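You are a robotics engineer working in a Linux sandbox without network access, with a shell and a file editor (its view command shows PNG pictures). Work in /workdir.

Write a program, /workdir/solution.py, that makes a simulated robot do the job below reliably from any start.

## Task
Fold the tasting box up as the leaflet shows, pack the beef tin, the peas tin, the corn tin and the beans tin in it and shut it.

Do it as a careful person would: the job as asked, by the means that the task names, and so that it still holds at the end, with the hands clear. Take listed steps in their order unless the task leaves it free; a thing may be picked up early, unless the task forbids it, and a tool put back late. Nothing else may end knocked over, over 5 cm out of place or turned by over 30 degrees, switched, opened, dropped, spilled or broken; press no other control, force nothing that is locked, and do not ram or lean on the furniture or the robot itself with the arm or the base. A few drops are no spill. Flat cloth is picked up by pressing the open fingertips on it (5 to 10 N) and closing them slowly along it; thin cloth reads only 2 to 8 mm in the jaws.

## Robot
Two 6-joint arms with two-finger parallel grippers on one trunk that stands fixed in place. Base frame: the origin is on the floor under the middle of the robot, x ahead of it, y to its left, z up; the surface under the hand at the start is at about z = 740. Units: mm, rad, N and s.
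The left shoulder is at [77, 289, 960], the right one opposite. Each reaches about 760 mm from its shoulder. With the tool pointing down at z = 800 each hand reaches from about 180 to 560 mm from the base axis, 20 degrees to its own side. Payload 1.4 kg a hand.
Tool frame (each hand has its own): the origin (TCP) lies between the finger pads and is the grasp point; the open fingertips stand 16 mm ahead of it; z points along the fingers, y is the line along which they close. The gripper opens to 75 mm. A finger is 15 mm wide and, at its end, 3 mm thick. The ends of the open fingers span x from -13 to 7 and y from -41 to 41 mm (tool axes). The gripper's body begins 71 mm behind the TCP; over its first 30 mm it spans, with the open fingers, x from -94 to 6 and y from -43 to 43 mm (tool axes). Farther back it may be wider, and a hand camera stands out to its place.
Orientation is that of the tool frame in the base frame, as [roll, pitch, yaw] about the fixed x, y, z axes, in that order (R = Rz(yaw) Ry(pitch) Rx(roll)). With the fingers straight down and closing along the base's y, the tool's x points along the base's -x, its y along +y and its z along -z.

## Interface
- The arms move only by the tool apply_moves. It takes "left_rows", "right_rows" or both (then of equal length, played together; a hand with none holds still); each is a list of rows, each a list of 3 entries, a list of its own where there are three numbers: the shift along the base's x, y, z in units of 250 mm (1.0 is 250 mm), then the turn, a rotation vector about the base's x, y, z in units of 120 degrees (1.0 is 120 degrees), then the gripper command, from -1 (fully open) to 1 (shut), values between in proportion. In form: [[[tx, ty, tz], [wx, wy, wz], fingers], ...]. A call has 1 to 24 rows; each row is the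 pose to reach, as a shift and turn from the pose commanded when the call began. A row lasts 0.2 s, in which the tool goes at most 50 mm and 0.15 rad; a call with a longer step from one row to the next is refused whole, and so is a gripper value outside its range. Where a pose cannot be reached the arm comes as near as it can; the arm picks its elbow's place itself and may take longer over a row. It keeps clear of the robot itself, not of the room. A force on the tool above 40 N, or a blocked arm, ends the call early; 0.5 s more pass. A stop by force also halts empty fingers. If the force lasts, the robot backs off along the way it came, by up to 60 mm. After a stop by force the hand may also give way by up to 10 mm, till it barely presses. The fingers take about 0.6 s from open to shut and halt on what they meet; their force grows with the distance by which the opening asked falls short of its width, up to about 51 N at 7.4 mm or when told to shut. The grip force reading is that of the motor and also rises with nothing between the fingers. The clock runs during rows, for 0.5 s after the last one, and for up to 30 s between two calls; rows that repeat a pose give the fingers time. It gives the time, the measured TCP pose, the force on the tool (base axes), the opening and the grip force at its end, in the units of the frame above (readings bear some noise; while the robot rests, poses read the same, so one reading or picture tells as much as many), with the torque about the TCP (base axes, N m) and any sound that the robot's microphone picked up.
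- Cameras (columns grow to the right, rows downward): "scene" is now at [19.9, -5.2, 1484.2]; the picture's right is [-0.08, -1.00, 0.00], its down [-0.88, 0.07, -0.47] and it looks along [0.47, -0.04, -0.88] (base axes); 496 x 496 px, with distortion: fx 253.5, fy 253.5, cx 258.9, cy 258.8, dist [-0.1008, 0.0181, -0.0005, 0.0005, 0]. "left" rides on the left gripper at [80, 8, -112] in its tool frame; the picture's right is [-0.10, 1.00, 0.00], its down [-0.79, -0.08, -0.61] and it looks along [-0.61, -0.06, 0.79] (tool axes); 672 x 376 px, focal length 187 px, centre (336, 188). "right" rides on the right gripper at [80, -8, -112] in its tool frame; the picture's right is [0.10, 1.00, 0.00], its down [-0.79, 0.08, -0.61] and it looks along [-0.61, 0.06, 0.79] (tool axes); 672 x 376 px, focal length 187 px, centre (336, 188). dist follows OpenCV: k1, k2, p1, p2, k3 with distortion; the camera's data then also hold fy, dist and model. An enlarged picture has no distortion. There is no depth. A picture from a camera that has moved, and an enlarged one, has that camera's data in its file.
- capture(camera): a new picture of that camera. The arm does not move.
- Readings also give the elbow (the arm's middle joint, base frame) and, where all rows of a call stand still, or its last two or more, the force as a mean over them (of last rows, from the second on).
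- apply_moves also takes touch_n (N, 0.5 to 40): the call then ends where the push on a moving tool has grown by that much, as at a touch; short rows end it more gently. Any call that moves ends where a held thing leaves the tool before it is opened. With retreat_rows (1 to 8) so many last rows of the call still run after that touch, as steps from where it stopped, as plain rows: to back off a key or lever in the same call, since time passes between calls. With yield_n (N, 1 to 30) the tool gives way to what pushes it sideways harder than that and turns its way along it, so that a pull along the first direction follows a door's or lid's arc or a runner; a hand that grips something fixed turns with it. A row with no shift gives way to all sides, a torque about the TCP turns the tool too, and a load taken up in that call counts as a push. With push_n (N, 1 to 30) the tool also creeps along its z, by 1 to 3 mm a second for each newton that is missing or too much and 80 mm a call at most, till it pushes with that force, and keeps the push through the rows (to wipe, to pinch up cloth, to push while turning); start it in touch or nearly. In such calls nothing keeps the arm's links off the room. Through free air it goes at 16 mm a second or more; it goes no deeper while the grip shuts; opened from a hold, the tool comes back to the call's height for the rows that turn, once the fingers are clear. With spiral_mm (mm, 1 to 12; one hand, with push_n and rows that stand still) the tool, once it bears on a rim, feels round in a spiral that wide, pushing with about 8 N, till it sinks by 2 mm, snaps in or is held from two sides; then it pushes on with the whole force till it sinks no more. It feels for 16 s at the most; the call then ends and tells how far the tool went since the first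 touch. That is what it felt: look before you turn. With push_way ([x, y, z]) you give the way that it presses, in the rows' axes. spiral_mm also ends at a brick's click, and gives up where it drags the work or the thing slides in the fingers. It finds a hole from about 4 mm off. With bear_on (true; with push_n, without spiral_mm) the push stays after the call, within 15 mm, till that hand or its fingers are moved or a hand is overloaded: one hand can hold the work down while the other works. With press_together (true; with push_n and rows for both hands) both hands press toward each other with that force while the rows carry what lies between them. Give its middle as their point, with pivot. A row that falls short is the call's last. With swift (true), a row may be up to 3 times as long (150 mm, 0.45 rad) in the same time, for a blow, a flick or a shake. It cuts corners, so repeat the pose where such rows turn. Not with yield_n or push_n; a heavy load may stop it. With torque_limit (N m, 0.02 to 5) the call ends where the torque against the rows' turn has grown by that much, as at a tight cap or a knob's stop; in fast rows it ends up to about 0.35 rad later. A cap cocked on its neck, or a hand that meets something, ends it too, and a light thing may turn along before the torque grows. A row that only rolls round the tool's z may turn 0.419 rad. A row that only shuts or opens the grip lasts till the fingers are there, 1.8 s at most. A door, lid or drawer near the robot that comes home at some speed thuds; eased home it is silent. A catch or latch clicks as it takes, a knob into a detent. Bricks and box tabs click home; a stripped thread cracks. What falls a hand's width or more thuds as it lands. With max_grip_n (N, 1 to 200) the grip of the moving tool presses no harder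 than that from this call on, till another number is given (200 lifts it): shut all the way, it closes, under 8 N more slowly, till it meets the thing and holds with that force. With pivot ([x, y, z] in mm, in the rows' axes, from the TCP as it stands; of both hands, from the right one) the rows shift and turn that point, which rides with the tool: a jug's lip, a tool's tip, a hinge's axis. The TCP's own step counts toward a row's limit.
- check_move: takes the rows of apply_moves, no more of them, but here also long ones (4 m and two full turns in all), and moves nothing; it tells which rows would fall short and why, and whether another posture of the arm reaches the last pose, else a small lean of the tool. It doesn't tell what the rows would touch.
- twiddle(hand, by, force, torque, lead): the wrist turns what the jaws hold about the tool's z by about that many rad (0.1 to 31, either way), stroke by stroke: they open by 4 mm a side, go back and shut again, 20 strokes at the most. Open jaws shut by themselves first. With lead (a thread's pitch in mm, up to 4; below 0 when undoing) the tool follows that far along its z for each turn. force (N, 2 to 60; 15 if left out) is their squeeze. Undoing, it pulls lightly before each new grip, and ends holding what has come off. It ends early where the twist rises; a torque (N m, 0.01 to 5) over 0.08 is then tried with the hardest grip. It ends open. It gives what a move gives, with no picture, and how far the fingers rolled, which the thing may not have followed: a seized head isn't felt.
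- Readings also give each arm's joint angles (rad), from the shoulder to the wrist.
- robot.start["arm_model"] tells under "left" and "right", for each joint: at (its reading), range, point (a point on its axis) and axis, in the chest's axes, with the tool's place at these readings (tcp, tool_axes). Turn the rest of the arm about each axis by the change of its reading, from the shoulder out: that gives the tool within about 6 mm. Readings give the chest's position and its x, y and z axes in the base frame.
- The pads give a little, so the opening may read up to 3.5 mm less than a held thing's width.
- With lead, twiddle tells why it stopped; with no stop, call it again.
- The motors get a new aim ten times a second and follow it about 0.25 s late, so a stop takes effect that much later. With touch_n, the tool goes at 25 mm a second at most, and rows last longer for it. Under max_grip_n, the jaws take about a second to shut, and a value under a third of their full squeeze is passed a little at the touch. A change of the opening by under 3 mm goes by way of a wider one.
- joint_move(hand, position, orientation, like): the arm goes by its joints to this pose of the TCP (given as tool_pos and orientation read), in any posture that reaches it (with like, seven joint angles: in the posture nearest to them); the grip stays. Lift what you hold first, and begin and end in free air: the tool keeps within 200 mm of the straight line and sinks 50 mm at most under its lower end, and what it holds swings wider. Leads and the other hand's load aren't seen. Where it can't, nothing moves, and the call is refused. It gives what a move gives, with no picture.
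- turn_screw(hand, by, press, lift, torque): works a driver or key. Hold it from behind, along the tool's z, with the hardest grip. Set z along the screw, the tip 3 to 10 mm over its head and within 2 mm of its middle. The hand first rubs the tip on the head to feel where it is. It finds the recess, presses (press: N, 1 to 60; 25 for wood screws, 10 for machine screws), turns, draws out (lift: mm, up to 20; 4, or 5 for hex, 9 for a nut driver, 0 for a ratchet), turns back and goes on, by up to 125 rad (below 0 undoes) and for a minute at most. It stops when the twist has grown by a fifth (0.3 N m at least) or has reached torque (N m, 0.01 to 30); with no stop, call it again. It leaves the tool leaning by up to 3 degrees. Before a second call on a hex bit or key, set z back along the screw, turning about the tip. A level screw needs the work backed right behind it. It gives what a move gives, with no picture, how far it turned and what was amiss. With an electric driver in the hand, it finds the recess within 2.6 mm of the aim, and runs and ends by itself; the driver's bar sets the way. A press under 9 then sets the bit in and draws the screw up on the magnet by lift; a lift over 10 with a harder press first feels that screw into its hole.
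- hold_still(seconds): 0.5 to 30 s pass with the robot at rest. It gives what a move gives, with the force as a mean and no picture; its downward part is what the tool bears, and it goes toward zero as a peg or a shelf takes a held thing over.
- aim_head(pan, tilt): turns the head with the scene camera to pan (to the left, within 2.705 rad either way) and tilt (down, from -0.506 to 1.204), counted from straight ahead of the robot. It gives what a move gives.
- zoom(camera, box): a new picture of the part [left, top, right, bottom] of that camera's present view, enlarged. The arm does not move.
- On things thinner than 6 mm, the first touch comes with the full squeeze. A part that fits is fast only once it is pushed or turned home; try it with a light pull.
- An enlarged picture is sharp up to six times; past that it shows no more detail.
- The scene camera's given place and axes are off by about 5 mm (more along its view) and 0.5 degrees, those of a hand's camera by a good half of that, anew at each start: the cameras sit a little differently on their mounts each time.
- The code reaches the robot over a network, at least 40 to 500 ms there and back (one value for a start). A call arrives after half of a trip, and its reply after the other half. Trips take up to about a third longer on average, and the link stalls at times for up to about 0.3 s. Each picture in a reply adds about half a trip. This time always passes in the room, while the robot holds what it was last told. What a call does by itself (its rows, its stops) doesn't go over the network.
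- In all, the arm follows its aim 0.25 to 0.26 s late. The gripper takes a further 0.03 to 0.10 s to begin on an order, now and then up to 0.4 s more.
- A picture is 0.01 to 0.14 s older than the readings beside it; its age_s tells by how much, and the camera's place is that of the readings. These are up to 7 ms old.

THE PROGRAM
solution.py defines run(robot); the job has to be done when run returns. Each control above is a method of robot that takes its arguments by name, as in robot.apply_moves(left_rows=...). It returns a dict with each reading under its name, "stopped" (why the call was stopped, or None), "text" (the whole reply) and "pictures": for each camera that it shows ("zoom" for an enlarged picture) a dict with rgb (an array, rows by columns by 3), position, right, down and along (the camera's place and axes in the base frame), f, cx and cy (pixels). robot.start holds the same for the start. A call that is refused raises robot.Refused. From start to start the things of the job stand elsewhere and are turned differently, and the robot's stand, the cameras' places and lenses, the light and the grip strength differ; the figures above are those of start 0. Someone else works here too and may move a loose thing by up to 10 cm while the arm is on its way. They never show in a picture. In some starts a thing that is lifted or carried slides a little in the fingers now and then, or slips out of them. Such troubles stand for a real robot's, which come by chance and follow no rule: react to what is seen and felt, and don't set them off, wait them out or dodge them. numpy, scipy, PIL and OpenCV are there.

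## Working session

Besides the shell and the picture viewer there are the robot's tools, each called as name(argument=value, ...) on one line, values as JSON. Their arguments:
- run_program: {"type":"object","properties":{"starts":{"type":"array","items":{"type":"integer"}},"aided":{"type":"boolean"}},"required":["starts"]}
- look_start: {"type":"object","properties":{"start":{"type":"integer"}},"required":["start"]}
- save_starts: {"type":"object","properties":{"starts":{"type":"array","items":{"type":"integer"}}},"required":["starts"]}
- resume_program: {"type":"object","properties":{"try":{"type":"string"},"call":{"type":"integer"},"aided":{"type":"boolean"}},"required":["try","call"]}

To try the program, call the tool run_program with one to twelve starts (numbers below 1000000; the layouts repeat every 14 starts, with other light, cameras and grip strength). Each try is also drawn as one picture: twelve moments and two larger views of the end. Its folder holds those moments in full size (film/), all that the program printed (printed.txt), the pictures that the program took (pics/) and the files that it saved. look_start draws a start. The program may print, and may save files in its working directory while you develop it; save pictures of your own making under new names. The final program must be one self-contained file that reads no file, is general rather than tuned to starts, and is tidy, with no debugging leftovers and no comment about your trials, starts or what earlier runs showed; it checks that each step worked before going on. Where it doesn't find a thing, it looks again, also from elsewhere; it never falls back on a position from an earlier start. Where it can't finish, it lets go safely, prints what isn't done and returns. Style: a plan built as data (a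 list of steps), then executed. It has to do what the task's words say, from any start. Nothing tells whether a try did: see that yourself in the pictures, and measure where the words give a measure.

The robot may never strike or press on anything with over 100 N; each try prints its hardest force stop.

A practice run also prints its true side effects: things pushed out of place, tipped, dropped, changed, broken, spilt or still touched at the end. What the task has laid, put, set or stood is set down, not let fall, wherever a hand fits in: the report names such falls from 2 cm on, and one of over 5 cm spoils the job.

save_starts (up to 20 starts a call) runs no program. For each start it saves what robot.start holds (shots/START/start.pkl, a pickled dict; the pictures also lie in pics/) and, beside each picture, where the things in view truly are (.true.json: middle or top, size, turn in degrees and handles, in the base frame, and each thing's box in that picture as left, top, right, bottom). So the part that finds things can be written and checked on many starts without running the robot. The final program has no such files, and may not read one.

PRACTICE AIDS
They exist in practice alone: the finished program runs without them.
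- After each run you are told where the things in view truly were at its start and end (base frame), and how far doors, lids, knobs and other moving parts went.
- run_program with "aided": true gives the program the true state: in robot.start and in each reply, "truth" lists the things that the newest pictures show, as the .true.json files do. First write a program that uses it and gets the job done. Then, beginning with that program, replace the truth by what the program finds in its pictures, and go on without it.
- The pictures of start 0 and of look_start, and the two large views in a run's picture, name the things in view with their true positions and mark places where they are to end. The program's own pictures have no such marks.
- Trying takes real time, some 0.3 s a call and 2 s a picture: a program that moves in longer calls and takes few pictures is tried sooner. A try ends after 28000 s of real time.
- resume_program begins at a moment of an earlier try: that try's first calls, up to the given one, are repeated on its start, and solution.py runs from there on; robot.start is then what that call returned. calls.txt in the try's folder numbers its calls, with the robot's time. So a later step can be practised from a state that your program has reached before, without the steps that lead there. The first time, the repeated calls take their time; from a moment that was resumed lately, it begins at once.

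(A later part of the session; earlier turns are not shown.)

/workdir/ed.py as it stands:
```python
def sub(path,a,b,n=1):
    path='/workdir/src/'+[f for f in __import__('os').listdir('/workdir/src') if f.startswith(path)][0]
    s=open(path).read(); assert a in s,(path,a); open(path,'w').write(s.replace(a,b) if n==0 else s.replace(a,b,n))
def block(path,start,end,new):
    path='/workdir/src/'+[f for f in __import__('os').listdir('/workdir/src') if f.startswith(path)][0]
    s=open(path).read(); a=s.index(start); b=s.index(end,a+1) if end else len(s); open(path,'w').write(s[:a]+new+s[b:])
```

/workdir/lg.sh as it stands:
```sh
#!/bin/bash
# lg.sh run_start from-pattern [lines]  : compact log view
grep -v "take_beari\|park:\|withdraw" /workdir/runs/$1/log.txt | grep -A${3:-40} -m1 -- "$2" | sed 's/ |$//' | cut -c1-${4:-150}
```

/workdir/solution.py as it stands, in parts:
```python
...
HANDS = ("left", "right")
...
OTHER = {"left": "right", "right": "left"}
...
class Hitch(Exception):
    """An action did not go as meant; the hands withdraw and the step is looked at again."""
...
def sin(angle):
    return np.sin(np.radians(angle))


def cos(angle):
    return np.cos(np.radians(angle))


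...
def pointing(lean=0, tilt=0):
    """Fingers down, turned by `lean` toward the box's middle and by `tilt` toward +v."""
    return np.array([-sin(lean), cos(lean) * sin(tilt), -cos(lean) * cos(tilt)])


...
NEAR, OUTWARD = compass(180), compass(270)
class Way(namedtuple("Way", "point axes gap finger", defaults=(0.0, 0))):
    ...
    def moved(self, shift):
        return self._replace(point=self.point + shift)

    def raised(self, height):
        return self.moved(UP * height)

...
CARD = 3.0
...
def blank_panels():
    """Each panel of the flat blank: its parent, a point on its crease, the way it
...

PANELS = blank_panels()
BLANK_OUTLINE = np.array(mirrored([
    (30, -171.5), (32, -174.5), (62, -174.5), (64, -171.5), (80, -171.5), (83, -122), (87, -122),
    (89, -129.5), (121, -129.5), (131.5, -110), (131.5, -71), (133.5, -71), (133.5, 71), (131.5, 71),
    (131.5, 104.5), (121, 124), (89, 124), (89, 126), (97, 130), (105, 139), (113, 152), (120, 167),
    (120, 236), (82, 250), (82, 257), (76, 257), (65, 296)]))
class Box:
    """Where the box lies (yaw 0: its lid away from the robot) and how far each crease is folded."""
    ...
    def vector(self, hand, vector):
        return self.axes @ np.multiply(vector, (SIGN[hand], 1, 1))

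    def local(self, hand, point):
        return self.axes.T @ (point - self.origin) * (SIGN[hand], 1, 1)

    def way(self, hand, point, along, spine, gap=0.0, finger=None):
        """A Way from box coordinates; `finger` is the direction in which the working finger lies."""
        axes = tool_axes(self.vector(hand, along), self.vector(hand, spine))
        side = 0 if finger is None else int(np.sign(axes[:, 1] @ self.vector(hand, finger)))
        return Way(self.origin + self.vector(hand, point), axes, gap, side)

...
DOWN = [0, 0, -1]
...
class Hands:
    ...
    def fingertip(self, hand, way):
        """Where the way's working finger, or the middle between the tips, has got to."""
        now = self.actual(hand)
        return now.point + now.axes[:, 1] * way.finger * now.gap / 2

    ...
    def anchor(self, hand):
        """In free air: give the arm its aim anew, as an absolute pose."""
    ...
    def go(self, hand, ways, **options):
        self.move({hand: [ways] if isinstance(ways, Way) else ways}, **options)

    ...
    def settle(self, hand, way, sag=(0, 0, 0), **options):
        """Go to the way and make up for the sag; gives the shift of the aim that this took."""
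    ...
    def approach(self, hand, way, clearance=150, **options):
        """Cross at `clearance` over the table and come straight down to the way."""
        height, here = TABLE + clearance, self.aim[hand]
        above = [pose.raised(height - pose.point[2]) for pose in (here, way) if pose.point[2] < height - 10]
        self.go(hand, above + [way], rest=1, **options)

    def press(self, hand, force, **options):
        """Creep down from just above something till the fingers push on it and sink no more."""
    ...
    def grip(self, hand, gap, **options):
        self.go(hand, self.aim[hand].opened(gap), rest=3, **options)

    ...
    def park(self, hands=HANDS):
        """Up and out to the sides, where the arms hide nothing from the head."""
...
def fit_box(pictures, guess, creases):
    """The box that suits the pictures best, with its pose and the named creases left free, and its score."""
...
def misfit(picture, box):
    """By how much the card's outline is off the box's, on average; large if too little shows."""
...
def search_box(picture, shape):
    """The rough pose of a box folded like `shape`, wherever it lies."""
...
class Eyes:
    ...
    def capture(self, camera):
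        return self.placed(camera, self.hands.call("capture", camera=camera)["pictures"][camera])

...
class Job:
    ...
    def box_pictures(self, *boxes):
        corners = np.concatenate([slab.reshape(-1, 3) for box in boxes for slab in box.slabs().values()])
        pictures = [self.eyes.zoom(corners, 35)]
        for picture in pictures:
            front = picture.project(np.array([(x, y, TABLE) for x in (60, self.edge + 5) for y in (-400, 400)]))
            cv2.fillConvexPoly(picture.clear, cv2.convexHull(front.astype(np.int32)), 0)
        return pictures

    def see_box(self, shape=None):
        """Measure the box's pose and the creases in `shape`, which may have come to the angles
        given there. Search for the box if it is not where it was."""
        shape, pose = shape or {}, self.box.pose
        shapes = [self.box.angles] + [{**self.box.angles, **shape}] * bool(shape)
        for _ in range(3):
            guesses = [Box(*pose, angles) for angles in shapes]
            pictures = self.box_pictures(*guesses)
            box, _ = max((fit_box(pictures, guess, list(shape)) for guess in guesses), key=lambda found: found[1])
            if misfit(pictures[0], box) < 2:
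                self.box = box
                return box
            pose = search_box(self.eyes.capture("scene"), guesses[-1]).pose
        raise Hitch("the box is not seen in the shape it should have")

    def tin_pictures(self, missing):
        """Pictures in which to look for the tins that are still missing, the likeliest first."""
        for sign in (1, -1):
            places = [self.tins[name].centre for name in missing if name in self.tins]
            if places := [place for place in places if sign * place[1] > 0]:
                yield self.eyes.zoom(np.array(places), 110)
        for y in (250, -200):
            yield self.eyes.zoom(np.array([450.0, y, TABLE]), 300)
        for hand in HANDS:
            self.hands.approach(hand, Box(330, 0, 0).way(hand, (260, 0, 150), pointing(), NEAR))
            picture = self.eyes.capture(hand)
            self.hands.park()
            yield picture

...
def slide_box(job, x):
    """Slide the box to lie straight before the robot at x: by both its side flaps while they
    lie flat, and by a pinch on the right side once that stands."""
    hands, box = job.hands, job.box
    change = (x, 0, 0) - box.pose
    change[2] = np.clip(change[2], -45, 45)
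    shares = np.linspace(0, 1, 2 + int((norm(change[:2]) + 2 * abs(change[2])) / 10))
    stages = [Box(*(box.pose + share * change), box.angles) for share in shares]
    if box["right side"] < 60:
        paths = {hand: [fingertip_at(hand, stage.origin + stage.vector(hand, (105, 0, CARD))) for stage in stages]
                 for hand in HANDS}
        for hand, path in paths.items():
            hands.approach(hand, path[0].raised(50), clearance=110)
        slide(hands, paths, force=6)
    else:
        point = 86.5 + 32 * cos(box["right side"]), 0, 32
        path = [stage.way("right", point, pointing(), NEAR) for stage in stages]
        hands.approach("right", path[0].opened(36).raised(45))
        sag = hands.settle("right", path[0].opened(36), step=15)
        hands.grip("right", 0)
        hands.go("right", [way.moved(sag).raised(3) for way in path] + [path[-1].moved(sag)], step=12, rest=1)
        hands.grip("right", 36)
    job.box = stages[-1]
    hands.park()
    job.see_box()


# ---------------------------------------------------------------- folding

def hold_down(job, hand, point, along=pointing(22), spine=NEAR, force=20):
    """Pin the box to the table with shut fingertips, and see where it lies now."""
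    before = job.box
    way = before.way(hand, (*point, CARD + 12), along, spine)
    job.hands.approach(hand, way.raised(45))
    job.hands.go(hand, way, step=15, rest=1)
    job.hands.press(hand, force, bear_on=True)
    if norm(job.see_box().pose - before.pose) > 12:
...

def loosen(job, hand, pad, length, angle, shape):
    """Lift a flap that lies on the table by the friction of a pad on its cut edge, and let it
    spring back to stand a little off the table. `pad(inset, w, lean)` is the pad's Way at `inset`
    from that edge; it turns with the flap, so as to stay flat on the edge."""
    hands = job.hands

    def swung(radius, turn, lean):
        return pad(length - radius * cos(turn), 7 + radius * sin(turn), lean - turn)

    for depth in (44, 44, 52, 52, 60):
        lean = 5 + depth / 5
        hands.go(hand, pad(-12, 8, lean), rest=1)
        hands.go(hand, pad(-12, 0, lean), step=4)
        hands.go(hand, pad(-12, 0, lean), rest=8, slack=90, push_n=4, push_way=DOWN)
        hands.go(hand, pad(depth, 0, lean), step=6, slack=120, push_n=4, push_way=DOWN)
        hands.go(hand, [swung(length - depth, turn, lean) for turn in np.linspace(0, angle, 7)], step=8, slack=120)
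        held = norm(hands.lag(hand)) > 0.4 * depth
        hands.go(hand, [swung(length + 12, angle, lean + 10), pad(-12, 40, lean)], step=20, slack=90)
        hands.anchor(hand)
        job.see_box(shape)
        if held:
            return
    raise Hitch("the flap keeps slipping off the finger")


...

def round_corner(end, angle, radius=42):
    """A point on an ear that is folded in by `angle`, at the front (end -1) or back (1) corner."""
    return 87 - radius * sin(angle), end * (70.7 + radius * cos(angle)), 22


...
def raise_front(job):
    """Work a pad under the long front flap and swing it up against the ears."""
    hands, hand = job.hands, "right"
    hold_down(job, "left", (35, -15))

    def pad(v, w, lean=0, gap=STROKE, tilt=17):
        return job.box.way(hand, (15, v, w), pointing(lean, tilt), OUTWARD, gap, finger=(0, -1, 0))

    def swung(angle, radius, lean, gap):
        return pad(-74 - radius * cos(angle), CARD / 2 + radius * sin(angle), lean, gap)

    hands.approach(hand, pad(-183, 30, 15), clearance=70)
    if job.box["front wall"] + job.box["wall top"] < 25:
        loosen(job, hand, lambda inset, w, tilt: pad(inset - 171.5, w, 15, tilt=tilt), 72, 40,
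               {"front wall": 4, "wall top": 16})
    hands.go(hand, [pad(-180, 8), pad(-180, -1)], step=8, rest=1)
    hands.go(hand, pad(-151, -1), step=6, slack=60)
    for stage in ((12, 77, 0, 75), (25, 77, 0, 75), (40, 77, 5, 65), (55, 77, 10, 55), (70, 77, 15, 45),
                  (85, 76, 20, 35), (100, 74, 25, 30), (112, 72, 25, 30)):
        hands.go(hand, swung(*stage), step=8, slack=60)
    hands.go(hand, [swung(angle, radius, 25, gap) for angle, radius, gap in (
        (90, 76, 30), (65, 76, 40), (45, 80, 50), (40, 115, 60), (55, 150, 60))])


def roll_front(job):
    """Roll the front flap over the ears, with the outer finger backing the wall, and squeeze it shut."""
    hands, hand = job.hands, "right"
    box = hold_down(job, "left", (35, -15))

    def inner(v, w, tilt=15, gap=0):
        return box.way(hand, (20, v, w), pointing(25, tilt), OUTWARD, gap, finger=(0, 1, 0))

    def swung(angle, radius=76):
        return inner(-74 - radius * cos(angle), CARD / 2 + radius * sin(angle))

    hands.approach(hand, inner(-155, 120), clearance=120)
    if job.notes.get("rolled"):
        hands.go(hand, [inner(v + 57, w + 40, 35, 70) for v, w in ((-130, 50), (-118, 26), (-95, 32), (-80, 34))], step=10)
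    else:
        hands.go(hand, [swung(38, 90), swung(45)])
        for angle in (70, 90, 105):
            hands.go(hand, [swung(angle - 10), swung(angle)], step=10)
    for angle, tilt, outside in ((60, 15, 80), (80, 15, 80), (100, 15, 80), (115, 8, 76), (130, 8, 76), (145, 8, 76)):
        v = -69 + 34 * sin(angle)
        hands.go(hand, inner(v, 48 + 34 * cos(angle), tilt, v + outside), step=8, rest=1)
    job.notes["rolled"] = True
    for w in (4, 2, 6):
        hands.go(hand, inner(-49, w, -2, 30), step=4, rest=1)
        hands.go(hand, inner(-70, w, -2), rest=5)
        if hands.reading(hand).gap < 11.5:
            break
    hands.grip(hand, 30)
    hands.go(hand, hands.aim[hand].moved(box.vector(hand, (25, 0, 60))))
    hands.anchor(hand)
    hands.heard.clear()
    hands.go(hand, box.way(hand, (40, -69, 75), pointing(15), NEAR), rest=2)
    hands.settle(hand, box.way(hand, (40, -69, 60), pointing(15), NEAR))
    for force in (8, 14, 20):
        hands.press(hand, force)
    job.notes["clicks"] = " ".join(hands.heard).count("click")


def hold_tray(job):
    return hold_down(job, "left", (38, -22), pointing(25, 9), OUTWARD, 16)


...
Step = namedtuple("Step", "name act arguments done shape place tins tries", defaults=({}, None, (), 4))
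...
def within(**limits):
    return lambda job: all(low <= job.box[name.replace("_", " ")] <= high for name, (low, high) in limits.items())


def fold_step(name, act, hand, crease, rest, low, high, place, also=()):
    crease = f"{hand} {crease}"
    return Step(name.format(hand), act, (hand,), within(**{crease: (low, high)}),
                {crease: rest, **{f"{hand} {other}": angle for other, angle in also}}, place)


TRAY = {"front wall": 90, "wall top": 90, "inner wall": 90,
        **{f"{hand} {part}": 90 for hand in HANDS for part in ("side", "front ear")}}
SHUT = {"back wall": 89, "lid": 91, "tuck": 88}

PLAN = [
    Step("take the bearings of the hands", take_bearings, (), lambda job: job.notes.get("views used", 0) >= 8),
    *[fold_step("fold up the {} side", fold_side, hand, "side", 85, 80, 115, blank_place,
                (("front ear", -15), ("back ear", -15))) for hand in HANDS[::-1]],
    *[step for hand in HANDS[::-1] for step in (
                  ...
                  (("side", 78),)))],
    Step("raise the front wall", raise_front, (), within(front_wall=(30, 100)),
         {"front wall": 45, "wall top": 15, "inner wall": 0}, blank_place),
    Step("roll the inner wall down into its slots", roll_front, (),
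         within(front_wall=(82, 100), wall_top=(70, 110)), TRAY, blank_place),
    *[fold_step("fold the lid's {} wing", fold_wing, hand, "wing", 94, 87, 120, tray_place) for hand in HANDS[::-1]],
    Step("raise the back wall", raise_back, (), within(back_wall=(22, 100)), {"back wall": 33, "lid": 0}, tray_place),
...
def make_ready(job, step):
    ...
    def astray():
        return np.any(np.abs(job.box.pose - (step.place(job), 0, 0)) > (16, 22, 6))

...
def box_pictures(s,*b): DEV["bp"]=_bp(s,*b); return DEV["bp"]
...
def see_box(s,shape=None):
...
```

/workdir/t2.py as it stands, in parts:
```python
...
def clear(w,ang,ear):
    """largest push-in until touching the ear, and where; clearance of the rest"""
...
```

```bash
cd /workdir && ./lg.sh 066_start0 "raise the front" 48 140 | cut -c1-135; ./lg.sh 066_start0 "\[531\]" 30 140
```

```text
=== raise the front wall (call 347, 620 s real, 409 s robot)
[349] hold_down:1047 l p[-37,-14,63] e[-2,1,3] F[0,0,1] o0
[351] hold_down:1048 l p[-36,-14,17] e[-1,1,2] F[0,-1,2] o0
[353] hold_down:1049 l p[-36,-16,-2] e[-1,-1,-17] F[-5,-2,10] o0
[354] SEE [400.0,4.2,-2.7] d[1.0,2.2,0.3] mis0.6  2s
[356] raise_fron:1181 r p[16,-148,43] e[1,-1,2] F[1,-1,1] o75
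[358] loosen:1066 r p[17,-145,20] e[2,2,3] F[0,-1,2] o75
[360] loosen:1067 r p[16,-145,12] e[1,2,4] F[1,-1,1] o75
[362] loosen:1068 r p[16,-145,10] e[1,2,1] F[2,0,4] o75
[364] loosen:1069 r p[21,-128,3] e[6,-37,-6] F[3,-13,6] o75 | box[403,-2,-3]
[366] loosen:1070 r p[12,-92,17] e[-3,-5,8] F[4,-8,8] o74 | box[410,-6,0]
[368] loosen:1072 r p[17,-142,57] e[2,5,9] F[1,6,5] o74
[370] SEE [409.2,-3.5,0.5] d[-0.8,2.5,0.5] mis0.7 FW=0/1 WT=0/1 4s
[372] loosen:1066 r p[18,-149,19] e[3,-2,2] F[1,-2,2] o75
[374] loosen:1067 r p[17,-148,12] e[2,-1,3] F[0,0,1] o75
[376] loosen:1068 r p[16,-148,10] e[1,-1,1] F[0,-2,6] o75
[378] loosen:1069 r p[18,-131,3] e[3,-40,-6] F[0,-14,5] o75
[380] loosen:1070 r p[15,-112,23] e[0,-25,14] F[0,-15,8] o73 | box[417,-10,2]
[382] loosen:1072 r p[17,-157,47] e[2,-10,-2] F[-2,2,-2] o75
[384] SEE [417.0,-6.8,2.7] d[0.0,3.2,0.7] mis0.8 FW=0/0 WT=0/0 6s
[386] raise_fron:1185 r p[14,-145,10] e[-1,-1,1] F[1,-1,2] o75
[388] raise_fron:1186 r p[17,-134,7] e[2,-18,-2] F[0,-9,5] o75
[390] raise_fron:1189 r p[18,-132,21] e[3,-18,-8] F[-1,-7,-2] o75 | WT=3 FW=5 IW=2
[392] raise_fron:1189 r p[17,-127,38] e[2,-20,-7] F[0,-5,-3] o75 | WT=8 FW=11 IW=7
[394] raise_fron:1189 r p[19,-121,54] e[4,-19,-7] F[-4,-4,0] o66 | WT=13 FW=19 IW=12
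[396] raise_fron:1189 r p[20,-109,68] e[5,-17,-5] F[-3,-3,2] o55 | WT=25 FW=26 IW=14
[398] raise_fron:1189 r p[20,-94,76] e[5,-15,-5] F[-3,-2,1] o46 | WT=38 FW=32 IW=16 box[418,-12,3]
[400] raise_fron:1189 r p[20,-76,78] e[5,-13,-5] F[-3,0,2] o35 | WT=57 FW=40
[402] raise_fron:1189 r p[20,-56,77] e[5,-9,-1] F[1,-3,5] o30 | RS=72 RFE=76 LFE=75 LS=70 WT=63 FW=55
[404] raise_fron:1189 r p[20,-36,72] e[5,-4,0] F[3,-5,3] o30 | RFE=94 LFE=95 WT=68 FW=70
[406] raise_fron:1190 r p[9,-130,135] e[-6,2,2] F[0,-1,-1] o60 | RFE=69 LFE=67 LS=72 WT=34 FW=33 IW=5
[413] SEE [416.2,-7.2,2.8] d[0.2,3.8,-0.2] mis0.7 FW=45/33 WT=16/34 IW=0/5 LS=76/72 RS=77/72 6s
=== roll the inner wall down into its slots (call 413, 762 s real, 490 s robot)
[414] TIN beef scene [389,222,72] d[-0.8,2.0,0.0,0.5]
[414] TIN peas scene [491,266,-15] d[-1.0,2.0,0.0,0.5]
[415] TIN corn scene [333,-354,9] d[2.2,4.5,0.0,1.0]
[415] TIN beans scene [408,-275,23] d[0.8,4.2,0.0,0.5]
[417] slide_box:1031 r p[92,1,79] e[-1,1,2] F[0,0,1] o36
[419] slide_box:1032 r p[93,0,33] e[-1,0,1] F[0,0,1] o36
[421] slide_box:1033 r p[89,0,33] e[-5,0,1] F[-2,3,4] o2 | RS=88 RFE=77 FW=21
[423] slide_box:1034 r p[84,-21,33] e[-1,1,1] F[0,6,3] o2 | FW=20 box[399,-9,0]
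[425] slide_box:1035 r p[85,-21,32] e[-1,2,0] F[3,-4,1] o36 | RS=82 RFE=69 FW=24
[434] SEE FAILED [398.0,0.0,0.0] d[-1.0,9.0,0.0] mis3.5 FW=45/24 WT=16/34 IW=0/5 LS=76/72 RS=77/82 16s
!! roll the inner wall down into its slots: the box is not seen in the shape it should have
[435] SEE [400.2,-5.8,0.4] d[1.2,3.2,0.4] mis0.4 FW=39/24 WT=14/34 IW=0/5 LS=75/72 LFE=67/67 RS=82/82 RFE=69/69 12s
[437] hold_down:1047 l p[-37,-16,61] e[-2,-1,1] F[-1,0,1] o0
[439] hold_down:1048 l p[-36,-15,15] e[-1,0,0] F[0,-1,2] o0
[441] hold_down:1049 l p[-35,-18,-3] e[0,-3,-18] F[-4,0,12] o0
[442] SEE [400.0,-5.8,0.5] d[1.0,3.2,0.5] mis0.4 FW=39/24 WT=14/34 IW=0/5 2s
[531] loosen:1068 r p[114,193,3] e[-1,-2,-1] F[0,0,7] o36
[533] loosen:1069 r p[95,194,1] e[37,-1,-3] F[13,-6,7] o37
[535] loosen:1070 r p[60,186,-10] e[0,-8,-8] F[-2,3,-2] o36 | RW=4 box[340,-12,3]
[537] loosen:1072 r p[120,195,45] e[5,0,0] F[1,-4,2] o36 | RS=84 RFE=83 LS=84
[544] SEE FAILED [337.5,-3.2,0.9] d[-2.5,9.8,-1.1] mis5.2 WT=90/70 IW=90/107 LS=90/84 LFE=90/82 RS=90/84 RFE=90/83 RW=0/4 37s
!! fold the lid's right wing: the box is not seen in the shape it should have
[558] SEE FAILED [337.5,-3.2,0.9] d[-2.5,9.8,-1.1] mis4.1 WT=90/53 IW=90/60 LS=90/84 LFE=90/82 RS=90/84 RFE=90/82 RW=0/4 26s
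!! fold the lid's right wing: the box is not seen in the shape it should have
[560] hold_down:1047 l p[-46,190,59] e[-1,0,-1] F[0,0,1] o0
[562] hold_down:1048 l p[-46,191,18] e[-1,1,3] F[-2,-1,2] o0
[564] hold_down:1049 l p[-44,188,-2] e[1,-2,-17] F[-3,-4,9] o0
[570] SEE FAILED [337.5,-3.2,0.9] d[-2.5,9.8,-1.1] mis5.0 WT=90/53 IW=90/60 LS=90/84 LFE=90/82 RS=90/84 RFE=90/82 28s
!! fold the lid's right wing: the box is not seen in the shape it should have
[581] SEE FAILED [337.5,-3.2,0.9] d[-2.5,9.8,-1.1] mis4.1 WT=90/53 IW=90/60 LS=90/84 LFE=90/82 RS=90/84 RFE=90/82 RW=0/4 29s
!! fold the lid's right wing: the box is not seen in the shape it should have
!! Not done: fold the lid's right wing; fold the lid's left wing; raise the back wall; fold the tuck flap; pack the beef tin; pack the peas 
spent {'apply_moves': 661, 'joint_move': 44, 'aim_head': 2, 'capture': 44, 'zoom': 106, 'check_move': 2} cpu 147
END call 581, 1188 s real {'RS': 84, 'RBE': 92, 'RFE': 82, 'RW': 4, 'LFE': 82, 'LS': 84, 'LBE': 96, 'WT': 53, 'FW': 90, 'IW': 60, 'BW': 0, '
```

```bash
cd /workdir && ./lg.sh 066_start10 "fold up the right side" 45 140 | grep -v loosen | cut -c1-135; sed -n 1,30p st2.py | cut -c1-200
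```

```text
=== fold up the right side (call 15, 19 s real, 12 s robot)
[16] TIN beef scene [214,255,88] d[-0.5,-1.8,0.0,0.0]
[16] TIN peas scene [485,289,14] d[-3.0,-3.0,0.0,0.0]
[17] TIN corn scene [230,-273,-59] d[0.5,-1.0,0.0,0.0]
[17] TIN beans scene [344,-193,21] d[-1.2,0.2,0.0,0.0]
[20] move_tin_a:1001 r p[227,-74,62] e[0,0,2] F[-1,0,2] o0
[21] TIN beans right [341,-194,21] d[-4.2,-1.0,0.0,0.0]
[23] slide:920 r p[228,-78,34] e[0,0,2] F[0,1,2] o0
[25] slide:920 r p[228,-77,32] e[0,-1,2] F[0,-1,2] o0
[27] slide:921 r p[228,-78,21] e[0,-1,1] F[1,0,2] o0
[29] slide:922 r p[229,-77,16] e[1,0,-4] F[1,-1,6] o0
[31] slide:929 r p[268,-84,16] e[-6,-3,0] F[-1,3,7] o0 | beans[341,-232,0]
[33] slide:929 r p[273,-83,16] e[-7,-4,0] F[0,-4,4] o0 | beans[342,-236,0]
[35] slide:935 r p[272,-77,69] e[-2,5,-6] F[1,-1,-1] o0
[39] TIN corn scene [230,-273,-59] d[0.8,-0.8,0.0,0.0]
[39] TIN beans scene [342,-236,12] d[-0.5,0.2,0.0,0.0]
[42] move_tin_a:1001 l p[-230,-175,60] e[-2,-1,0] F[1,0,1] o0
[43] TIN beef left [211,255,88] d[-3.2,-2.2,0.0,0.0]
[45] slide:920 l p[-230,-177,32] e[-2,-1,0] F[0,-1,2] o0
[47] slide:920 l p[-229,-176,32] e[-1,0,0] F[0,-2,2] o0
[49] slide:921 l p[-228,-176,22] e[-1,-1,2] F[-1,1,1] o0
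[51] slide:922 l p[-230,-181,18] e[-3,-5,-3] F[0,2,4] o0 | beef[210,258,0]
[53] slide:929 l p[-213,-92,14] e[-6,-29,-4] F[-1,-4,10] o0 | beef[296,246,0]
[55] slide:929 l p[-204,-53,14] e[-1,-13,-4] F[0,-4,8] o0 | beef[336,239,0]
[57] slide:929 l p[-204,-53,13] e[1,-5,-5] F[0,1,8] o0
[59] slide:929 l p[-204,-54,13] e[3,2,-5] F[3,2,8] o0
[61] slide:935 l p[-201,-45,68] e[4,9,-10] F[0,-1,-2] o0
[65] TIN beef scene [335,237,92] d[-0.8,-2.2,0.0,0.0]
[65] TIN peas scene [485,289,14] d[-2.8,-2.8,0.0,-0.5]
[68] move_tin_a:1001 r p[302,-195,62] e[3,-2,2] F[0,0,1] o0
[69] TIN corn right [226,-273,121] d[-3.5,-1.2,0.0,0.0]
[71] slide:920 r p[301,-199,33] e[2,-1,1] F[0,0,3] o0
[73] slide:920 r p[300,-199,32] e[2,-2,2] F[1,-2,2] o0
[75] slide:921 r p[300,-199,22] e[2,-2,2] F[0,0,1] o0
[77] slide:922 r p[300,-202,20] e[2,-6,0] F[1,3,13] o0
[79] slide:929 r p[373,-124,16] e[-11,-21,-3] F[0,-2,9] o0 | corn[301,-333,0]
[81] slide:929 r p[385,-95,16] e[-8,-8,-4] F[-2,-4,8] o0 | corn[332,-343,0]
[83] slide:929 r p[385,-95,16] e[-7,-2,-4] F[0,2,8] o0
[85] slide:929 r p[385,-96,16] e[-6,4,-4] F[-1,3,7] o0
[87] slide:935 r p[385,-86,71] e[-2,10,-8] F[0,-1,-1] o0
[91] TIN corn scene [332,-343,102] d[0.2,0.2,0.0,0.0]
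[91] TIN beans scene [342,-236,12] d[-0.5,0.2,0.0,0.0]
[93] slide_box:1026 l p[-107,-1,53] e[-2,-1,0] F[1,1,0] o0
[95] slide_box:1026 r p[104,0,57] e[-1,0,4] F[2,-2,1] o0
[97] slide:920 l p[-106,1,16] e[-1,1,1] F[0,0,2] o0
[99] slide:921 l p[-105,0,7] e[0,0,3] F[0,1,1] o0
tn=lambda a:np.tan(np.radians(a)); sn=lambda a:np.sin(np.radians(a)); cs=lambda a:np.cos(np.radians(a))
def D(a): return np.array([-sn(a),cs(a),0])   # 0=+v, 90=-u
def back(w,d): return (w[0]-d*w[1][:,2],w[1],w[2])
def Z(tu,tv=0): return (-tn(tu),tn(tv),-1)
def err(b,h): return (b.B.T@(b.true(h)[0]-b.aim[h][0]))*[SIDE[h],1,1]
def tip(b,h): return b.loc(b.true(h)[0])*[SIDE[h],1,1]
def side_up(b,h):
    g=OTHER[h]; name=h+" side"; b.hold(g,30,-15,z=Z(22)); b.boxframe(); depth=64
    T=lambda r,w:way(h,(133.5+r,0,w),Z(21),(0,-1,0),75,(1,0,0))
    b.go(h,[T(12,90),T(10,10)])
    for k in range(6):
        b.go(h,[T(9,8),T(9,-2)],step=8)
        b.go(h,T(-depth,-2),step=6,push_n=4,push_way=[0,0,-1])
        for w in (8,15,21,27,33):
            b.go(h,T(-depth,w+2),step=3); b.show("lift %d"%w,h)
            if err(b,h)[0]<18: break
        if b.truth[name]["now"]>25: break
        b.go(h,T(10,35)); b.resync(h); b.show("off")
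    else: raise SystemExit
    b.go(h,[T(-20,44),T(0,50),T(6,80)]); b.resync(h); b.show("off")
    C=lambda u,w,t=37:way(h,(u,0,w),Z(t),(0,-1,0))
    b.go(h,C(160,80),rest=2); b.go(h,C(150,14)); b.boxframe()
    b.go(h,[C(115,16),C(100,27),C(80,35),C(58,30,25),C(50,22,20)],step=15,rest=1)
    for k in range(9):
        p=tip(b,h); a=np.degrees(np.arctan2(p[2]-1.5,p[0]-86.5))
        if a>153: break
        b.go(h,C(49-k*.6,19-2*k,20),step=4)
    b.show("press %.0f"%a,h)
    b.go(h,[C(60,36),C(80,50),C(120,80)]); b.show("off")
    b.unhold(g); b.park(); b.look()
```

```bash
cd /workdir
python3 - <<'EOF'
from ed import *
block('e','def loosen(','def round_corner(','''def touch_down(hands, hand, way):
    """Set the working fingertip lightly on the table."""
    hands.go(hand, way.raised(8), step=15, rest=1)
    hands.go(hand, way, step=4)
    hands.go(hand, way, rest=8, **LIGHTLY)


def loosen(job, hand, flap):
    """Pin a flat flap to the table and swing the rest of the card up by its far edge, where the
    friction of a pad is enough. The flap keeps some of the bend, so a finger can get under it."""
    hands, helper = job.hands, OTHER[hand]
    box = hold_down(job, hand, (flap.hinge + 13, flap.v), pointing(22, flap.tilt))
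    far = box[f"{helper} {flap.name}"]
    overhang = flap.length * cos(min(far, 90))
    radius = 2 * flap.hinge + (overhang if far < 45 else 2)

    def pad(turn, depth):
        point = radius * cos(turn) - flap.hinge - depth, flap.v, radius * sin(turn)
        return box.way(helper, point, pointing(15, flap.tilt), NEAR, 50, finger=(1, 0, 0))

    outside = pad(0, radius - 2 * flap.hinge - overhang - 14)
    hands.approach(helper, outside.raised(60), clearance=110)
    touch_down(hands, helper, outside)
    hands.go(helper, pad(0, 24), step=6, **LIGHTLY)
    hands.go(helper, pad(8, 24), step=5, slack=90)
    hands.go(helper, [pad(turn, 24) for turn in (16, 24, 32, 40)], step=15, slack=90)
    hands.go(helper, [pad(32, 24), pad(24, 20), pad(16, 12), pad(12, -25)], step=20, slack=90)
    hands.go(hand, hands.aim[hand].raised(24), step=4, slack=90)
    hands.park()
    job.see_box({f"{hand} {flap.name}": 15})


def fold_flap(job, hand, flap):
    """Work a pad under the edge of a flap, raise the flap and press it so far over that it
    springs back to upright: after a try that left it short of that, so much the farther."""
    hands, crease, hinge, radius = job.hands, f"{hand} {flap.name}", flap.hinge, 0.72 * flap.length
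    overfold = job.notes[crease] + flap.rest - job.box[crease] if job.box[crease] > 60 else flap.overfold
    job.notes[crease] = flap.overfold
    if job.box[crease] < 25:
        loosen(job, hand, flap)
    box = hold_down(job, OTHER[hand], (42, flap.v - 10), pointing(22, flap.tilt))

    def pad(u, w, gap=38):
        return box.way(hand, (u, flap.v, w), pointing(21, flap.tilt), NEAR, gap, finger=(1, 0, 0))

    edge = hinge + flap.length
    hands.approach(hand, pad(edge + 12, 60), clearance=110)
    hands.go(hand, [pad(edge + 10, 8), pad(edge + 10, -1)], step=12, rest=1)
    hands.go(hand, [pad(edge - inset, share * flap.length - 1)
                    for inset, share in ((24, 0), (32, 0.3), (42, 0.55), (54, 0.72))], step=5, slack=90)
    for angle, gap in ((90, 38), (120, 28), (138, 20)):
        u, w = hinge + radius * cos(angle) - 20 * sin(angle), CARD / 2 + radius * sin(angle) + 4 * cos(angle)
        hands.go(hand, pad(u, w, gap), step=8, slack=90)
    for _ in range(20):
        u_now, _, w_now = box.local(hand, hands.fingertip(hand, pad(0, 0)))
        angle = job.notes[crease] = np.degrees(np.arctan2(w_now - CARD / 2, u_now - hinge)) % 360
        if angle > overfold - 0.7:
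            break
        u += np.clip(0.5 * (hinge + radius * cos(angle + 5) - u_now), -3, 3)
        w -= min(2.5, 0.5 + 1.2 * radius * np.radians(overfold - angle))
        hands.go(hand, pad(u, w, 20), step=4, slack=90)
    hands.go(hand, [pad(hinge + (radius + 3) * cos(a), (radius + 3) * sin(a), 20) for a in (140, 115, 90, 70)]
             + [pad(hinge + 25, 80, 20)])


''')
sub('e','''# ---------------------------------------------------------------- folding
''','''# ---------------------------------------------------------------- folding

# A flap beside the floor or the lid: u of its crease, its length, the v and the tilt at which the hands
# work on it, how far it is pressed over and where it should then come to rest.
Flap = namedtuple("Flap", "name hinge length v tilt overfold rest")
SIDE, WING = Flap("side", 86.5, 47, -2, 0, 152, 85), Flap("wing", 82, 38, 192, 12, 173, 94)
LIGHTLY = {"slack": 90, "push_n": 4, "push_way": DOWN}

''')
block('e','''    if job.box["front wall"] + job.box["wall top"] < 25:''','''    for stage in ((12, 77''','''    touch_down(hands, hand, pad(-182, 0))
    hands.go(hand, pad(-150, 0), step=6, **LIGHTLY)
    hands.go(hand, swung(8, 77, 0, 75), step=4, slack=60)
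''')
sub('e','for stage in ((12, 77, 0, 75), (25, 77, 0, 75),','for stage in ((16, 77, 0, 75), (27, 77, 0, 75),')
block('e','def roll_front(','def hold_tray(','''def roll_front(job):
    """Roll the front flap over the ears, with the outer finger backing the wall. Then squeeze the
    two walls together while the other hand bears on their top, so that the tabs drop into the slots."""
    hands, hand, helper = job.hands, "right", "left"
    box = hold_down(job, helper, (35, -5))

    def inner(v, w, tilt=15, gap=0):
        return box.way(hand, (38, v, w), pointing(25, tilt), OUTWARD, gap, finger=(0, 1, 0))

    def swung(angle, radius=76):
        return inner(-74 - radius * cos(angle), CARD / 2 + radius * sin(angle))

    def on_top(u, v, w):
        return box.way(helper, (u, v, w), pointing(22), NEAR)

    hands.approach(hand, inner(-162, 120), clearance=120)
    if job.notes.get("rolled"):
        hands.go(hand, [inner(v + 57, w + 40, 35, 70) for v, w in ((-130, 50), (-118, 26), (-95, 32), (-80, 34))], step=10)
    else:
        hands.go(hand, [swung(28, 100), swung(35, 82), swung(45)], step=20)
        for angle in (70, 90, 105):
            hands.go(hand, [swung(angle - 10), swung(angle)], step=10)
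    for angle, tilt, outside in ((60, 15, 80), (80, 15, 80), (100, 15, 80), (115, 8, 76), (130, 8, 76), (145, 8, 76)):
        v = -69 + 34 * sin(angle)
        hands.go(hand, inner(v, 48 + 34 * cos(angle), tilt, v + outside), step=8, rest=1)
    job.notes["rolled"] = True

    hands.go(helper, [on_top(35, -5, 30), on_top(55, -15, 80)], slack=90)
    hands.anchor(helper)
    hands.go(helper, on_top(55, -68, 80))
    hands.settle(helper, on_top(55, -68, 60), step=10)
    hands.heard.clear()
    for force, w in ((12, 4), (18, 2), (22, 6)):
        hands.press(helper, force, bear_on=True)
        hands.go(hand, inner(-49, w, -2, 30), step=4, rest=1)
        for gap in (18, 12, 8, 4, 0):
            hands.go(hand, inner(-70 + gap / 2, w, -2, gap), rest=1)
        hands.grip(hand, 30)
        if "click" in " ".join(hands.heard):
            break
    hands.go(hand, hands.aim[hand].moved(box.vector(hand, (25, 0, 60))))
    hands.press(helper, 20)
    job.notes["latched"] = "click" in " ".join(hands.heard)


''')
sub('g','''def fold_step(name, act, hand, crease, rest, low, high, place, also=()):
    crease = f"{hand} {crease}"
    return Step(name.format(hand), act, (hand,), within''','''def fold_step(name, act, hand, crease, rest, low, high, place, also=(), flap=None):
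    crease = f"{hand} {crease}"
    return Step(name.format(hand), act, (hand, flap) if flap else (hand,), within''')
sub('g','''fold_side, hand, "side", 85, 80, 115, blank_place,
                (("front ear", -15), ("back ear", -15)))''','''fold_flap, hand, "side", 85, 77, 115, blank_place,
                (("front ear", -15), ("back ear", -15)), SIDE)''')
sub('g','''fold_wing, hand, "wing", 94, 87, 120, tray_place)''','''fold_flap, hand, "wing", 94, 87, 120, tray_place, (), WING)''')
sub('g','''raise_front, (), within(front_wall=(30, 100)),
         {"front wall": 45, "wall top": 15, "inner wall": 0}, blank_place),''','''raise_front, (), lambda job: job.box["front wall"] + job.box["wall top"] > 45,
         {"front wall": 33, "wall top": 34, "inner wall": 5}, blank_place),''')
sub('g','''within(front_wall=(82, 100), wall_top=(70, 110)), TRAY''','''lambda job: job.notes.get("latched") and job.box["front wall"] > 82, TRAY''')
sub('g','''return np.any(np.abs(job.box.pose - (step.place(job), 0, 0)) > (16, 22, 6))''','''return np.any(np.abs(job.box.pose - (step.place(job) + 6, 0, 0)) > (18, 32, 8))''')
sub('e','''    job.box = stages[-1]
    hands.park()
    job.see_box()''','''    job.box = stages[-1]
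    hands.park()
    job.see_box({"right side": job.box["right side"]})''')
block('d','''        shape, pose = shape or {}, self.box.pose''','''    def tin_pictures''','''        shape, pose = shape or {}, self.box.pose
        shapes = [self.box.angles] + [{**self.box.angles, **shape}] * bool(shape)
        bent = [crease for crease, angle in shapes[-1].items() if crease in shape or (
            angle and not (self.notes.get("latched") and crease in TRAY))]
        for search, creases in ((False, list(shape)), (False, bent), (True, list(shape)), (True, bent)):
            if search:
                pose = search_box(self.eyes.capture("scene"), Box(*pose, shapes[-1])).pose
            guesses = [Box(*pose, angles) for angles in shapes]
            pictures = self.box_pictures(*guesses)
            box, _ = max((fit_box(pictures, guess, creases) for guess in guesses), key=lambda found: found[1])
            if misfit(pictures[0], box) < 2:
                self.box = box
                return box
        raise Hitch("the box is not seen in the shape it should have")

''')
sub('g','''TRAY = {"front wall": 90, "wall top": 90, "inner wall": 90,
        **{f"{hand} {part}": 90 for hand in HANDS for part in ("side", "front ear")}}
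SHUT = {"back wall": 89, "lid": 91, "tuck": 88}

''','')
sub('a','''PANELS = blank_panels()
''','''PANELS = blank_panels()
TRAY = {"front wall": 90, "wall top": 90, "inner wall": 90,
        **{f"{hand} {part}": 90 for hand in HANDS for part in ("side", "front ear")}}
SHUT = {"back wall": 89, "lid": 91, "tuck": 88}
''')
EOF
./mk.py CHECK=True TRUE_ANGLES=True TRUE_TINS=True TRIES=3 cals=1 && python3 -m pyflakes solution.py 2>/dev/null | head
```

```text
(no output)
```

```bash
cd /workdir && python3 - <<'EOF'
from ed import *
sub('e','''    overfold = job.notes[crease] + flap.rest - job.box[crease] if job.box[crease] > 60 else flap.overfold
    job.notes[crease] = flap.overfold
''','''    overfold = flap.overfold
    if crease in job.notes and job.box[crease] > 60:
        overfold = job.notes[crease] + min(8, flap.rest - job.box[crease])
''')
sub('e','angle = job.notes[crease] = np.degrees','angle = np.degrees')
sub('e','''        hands.go(hand, pad(u, w, 20), step=4, slack=90)
''','''        hands.go(hand, pad(u, w, 20), step=4, slack=90)
    job.notes[crease] = angle
''')
EOF
./mk.py CHECK=True TRUE_ANGLES=True TRUE_TINS=True TRIES=3 cals=1
```

```text
(no output)
```

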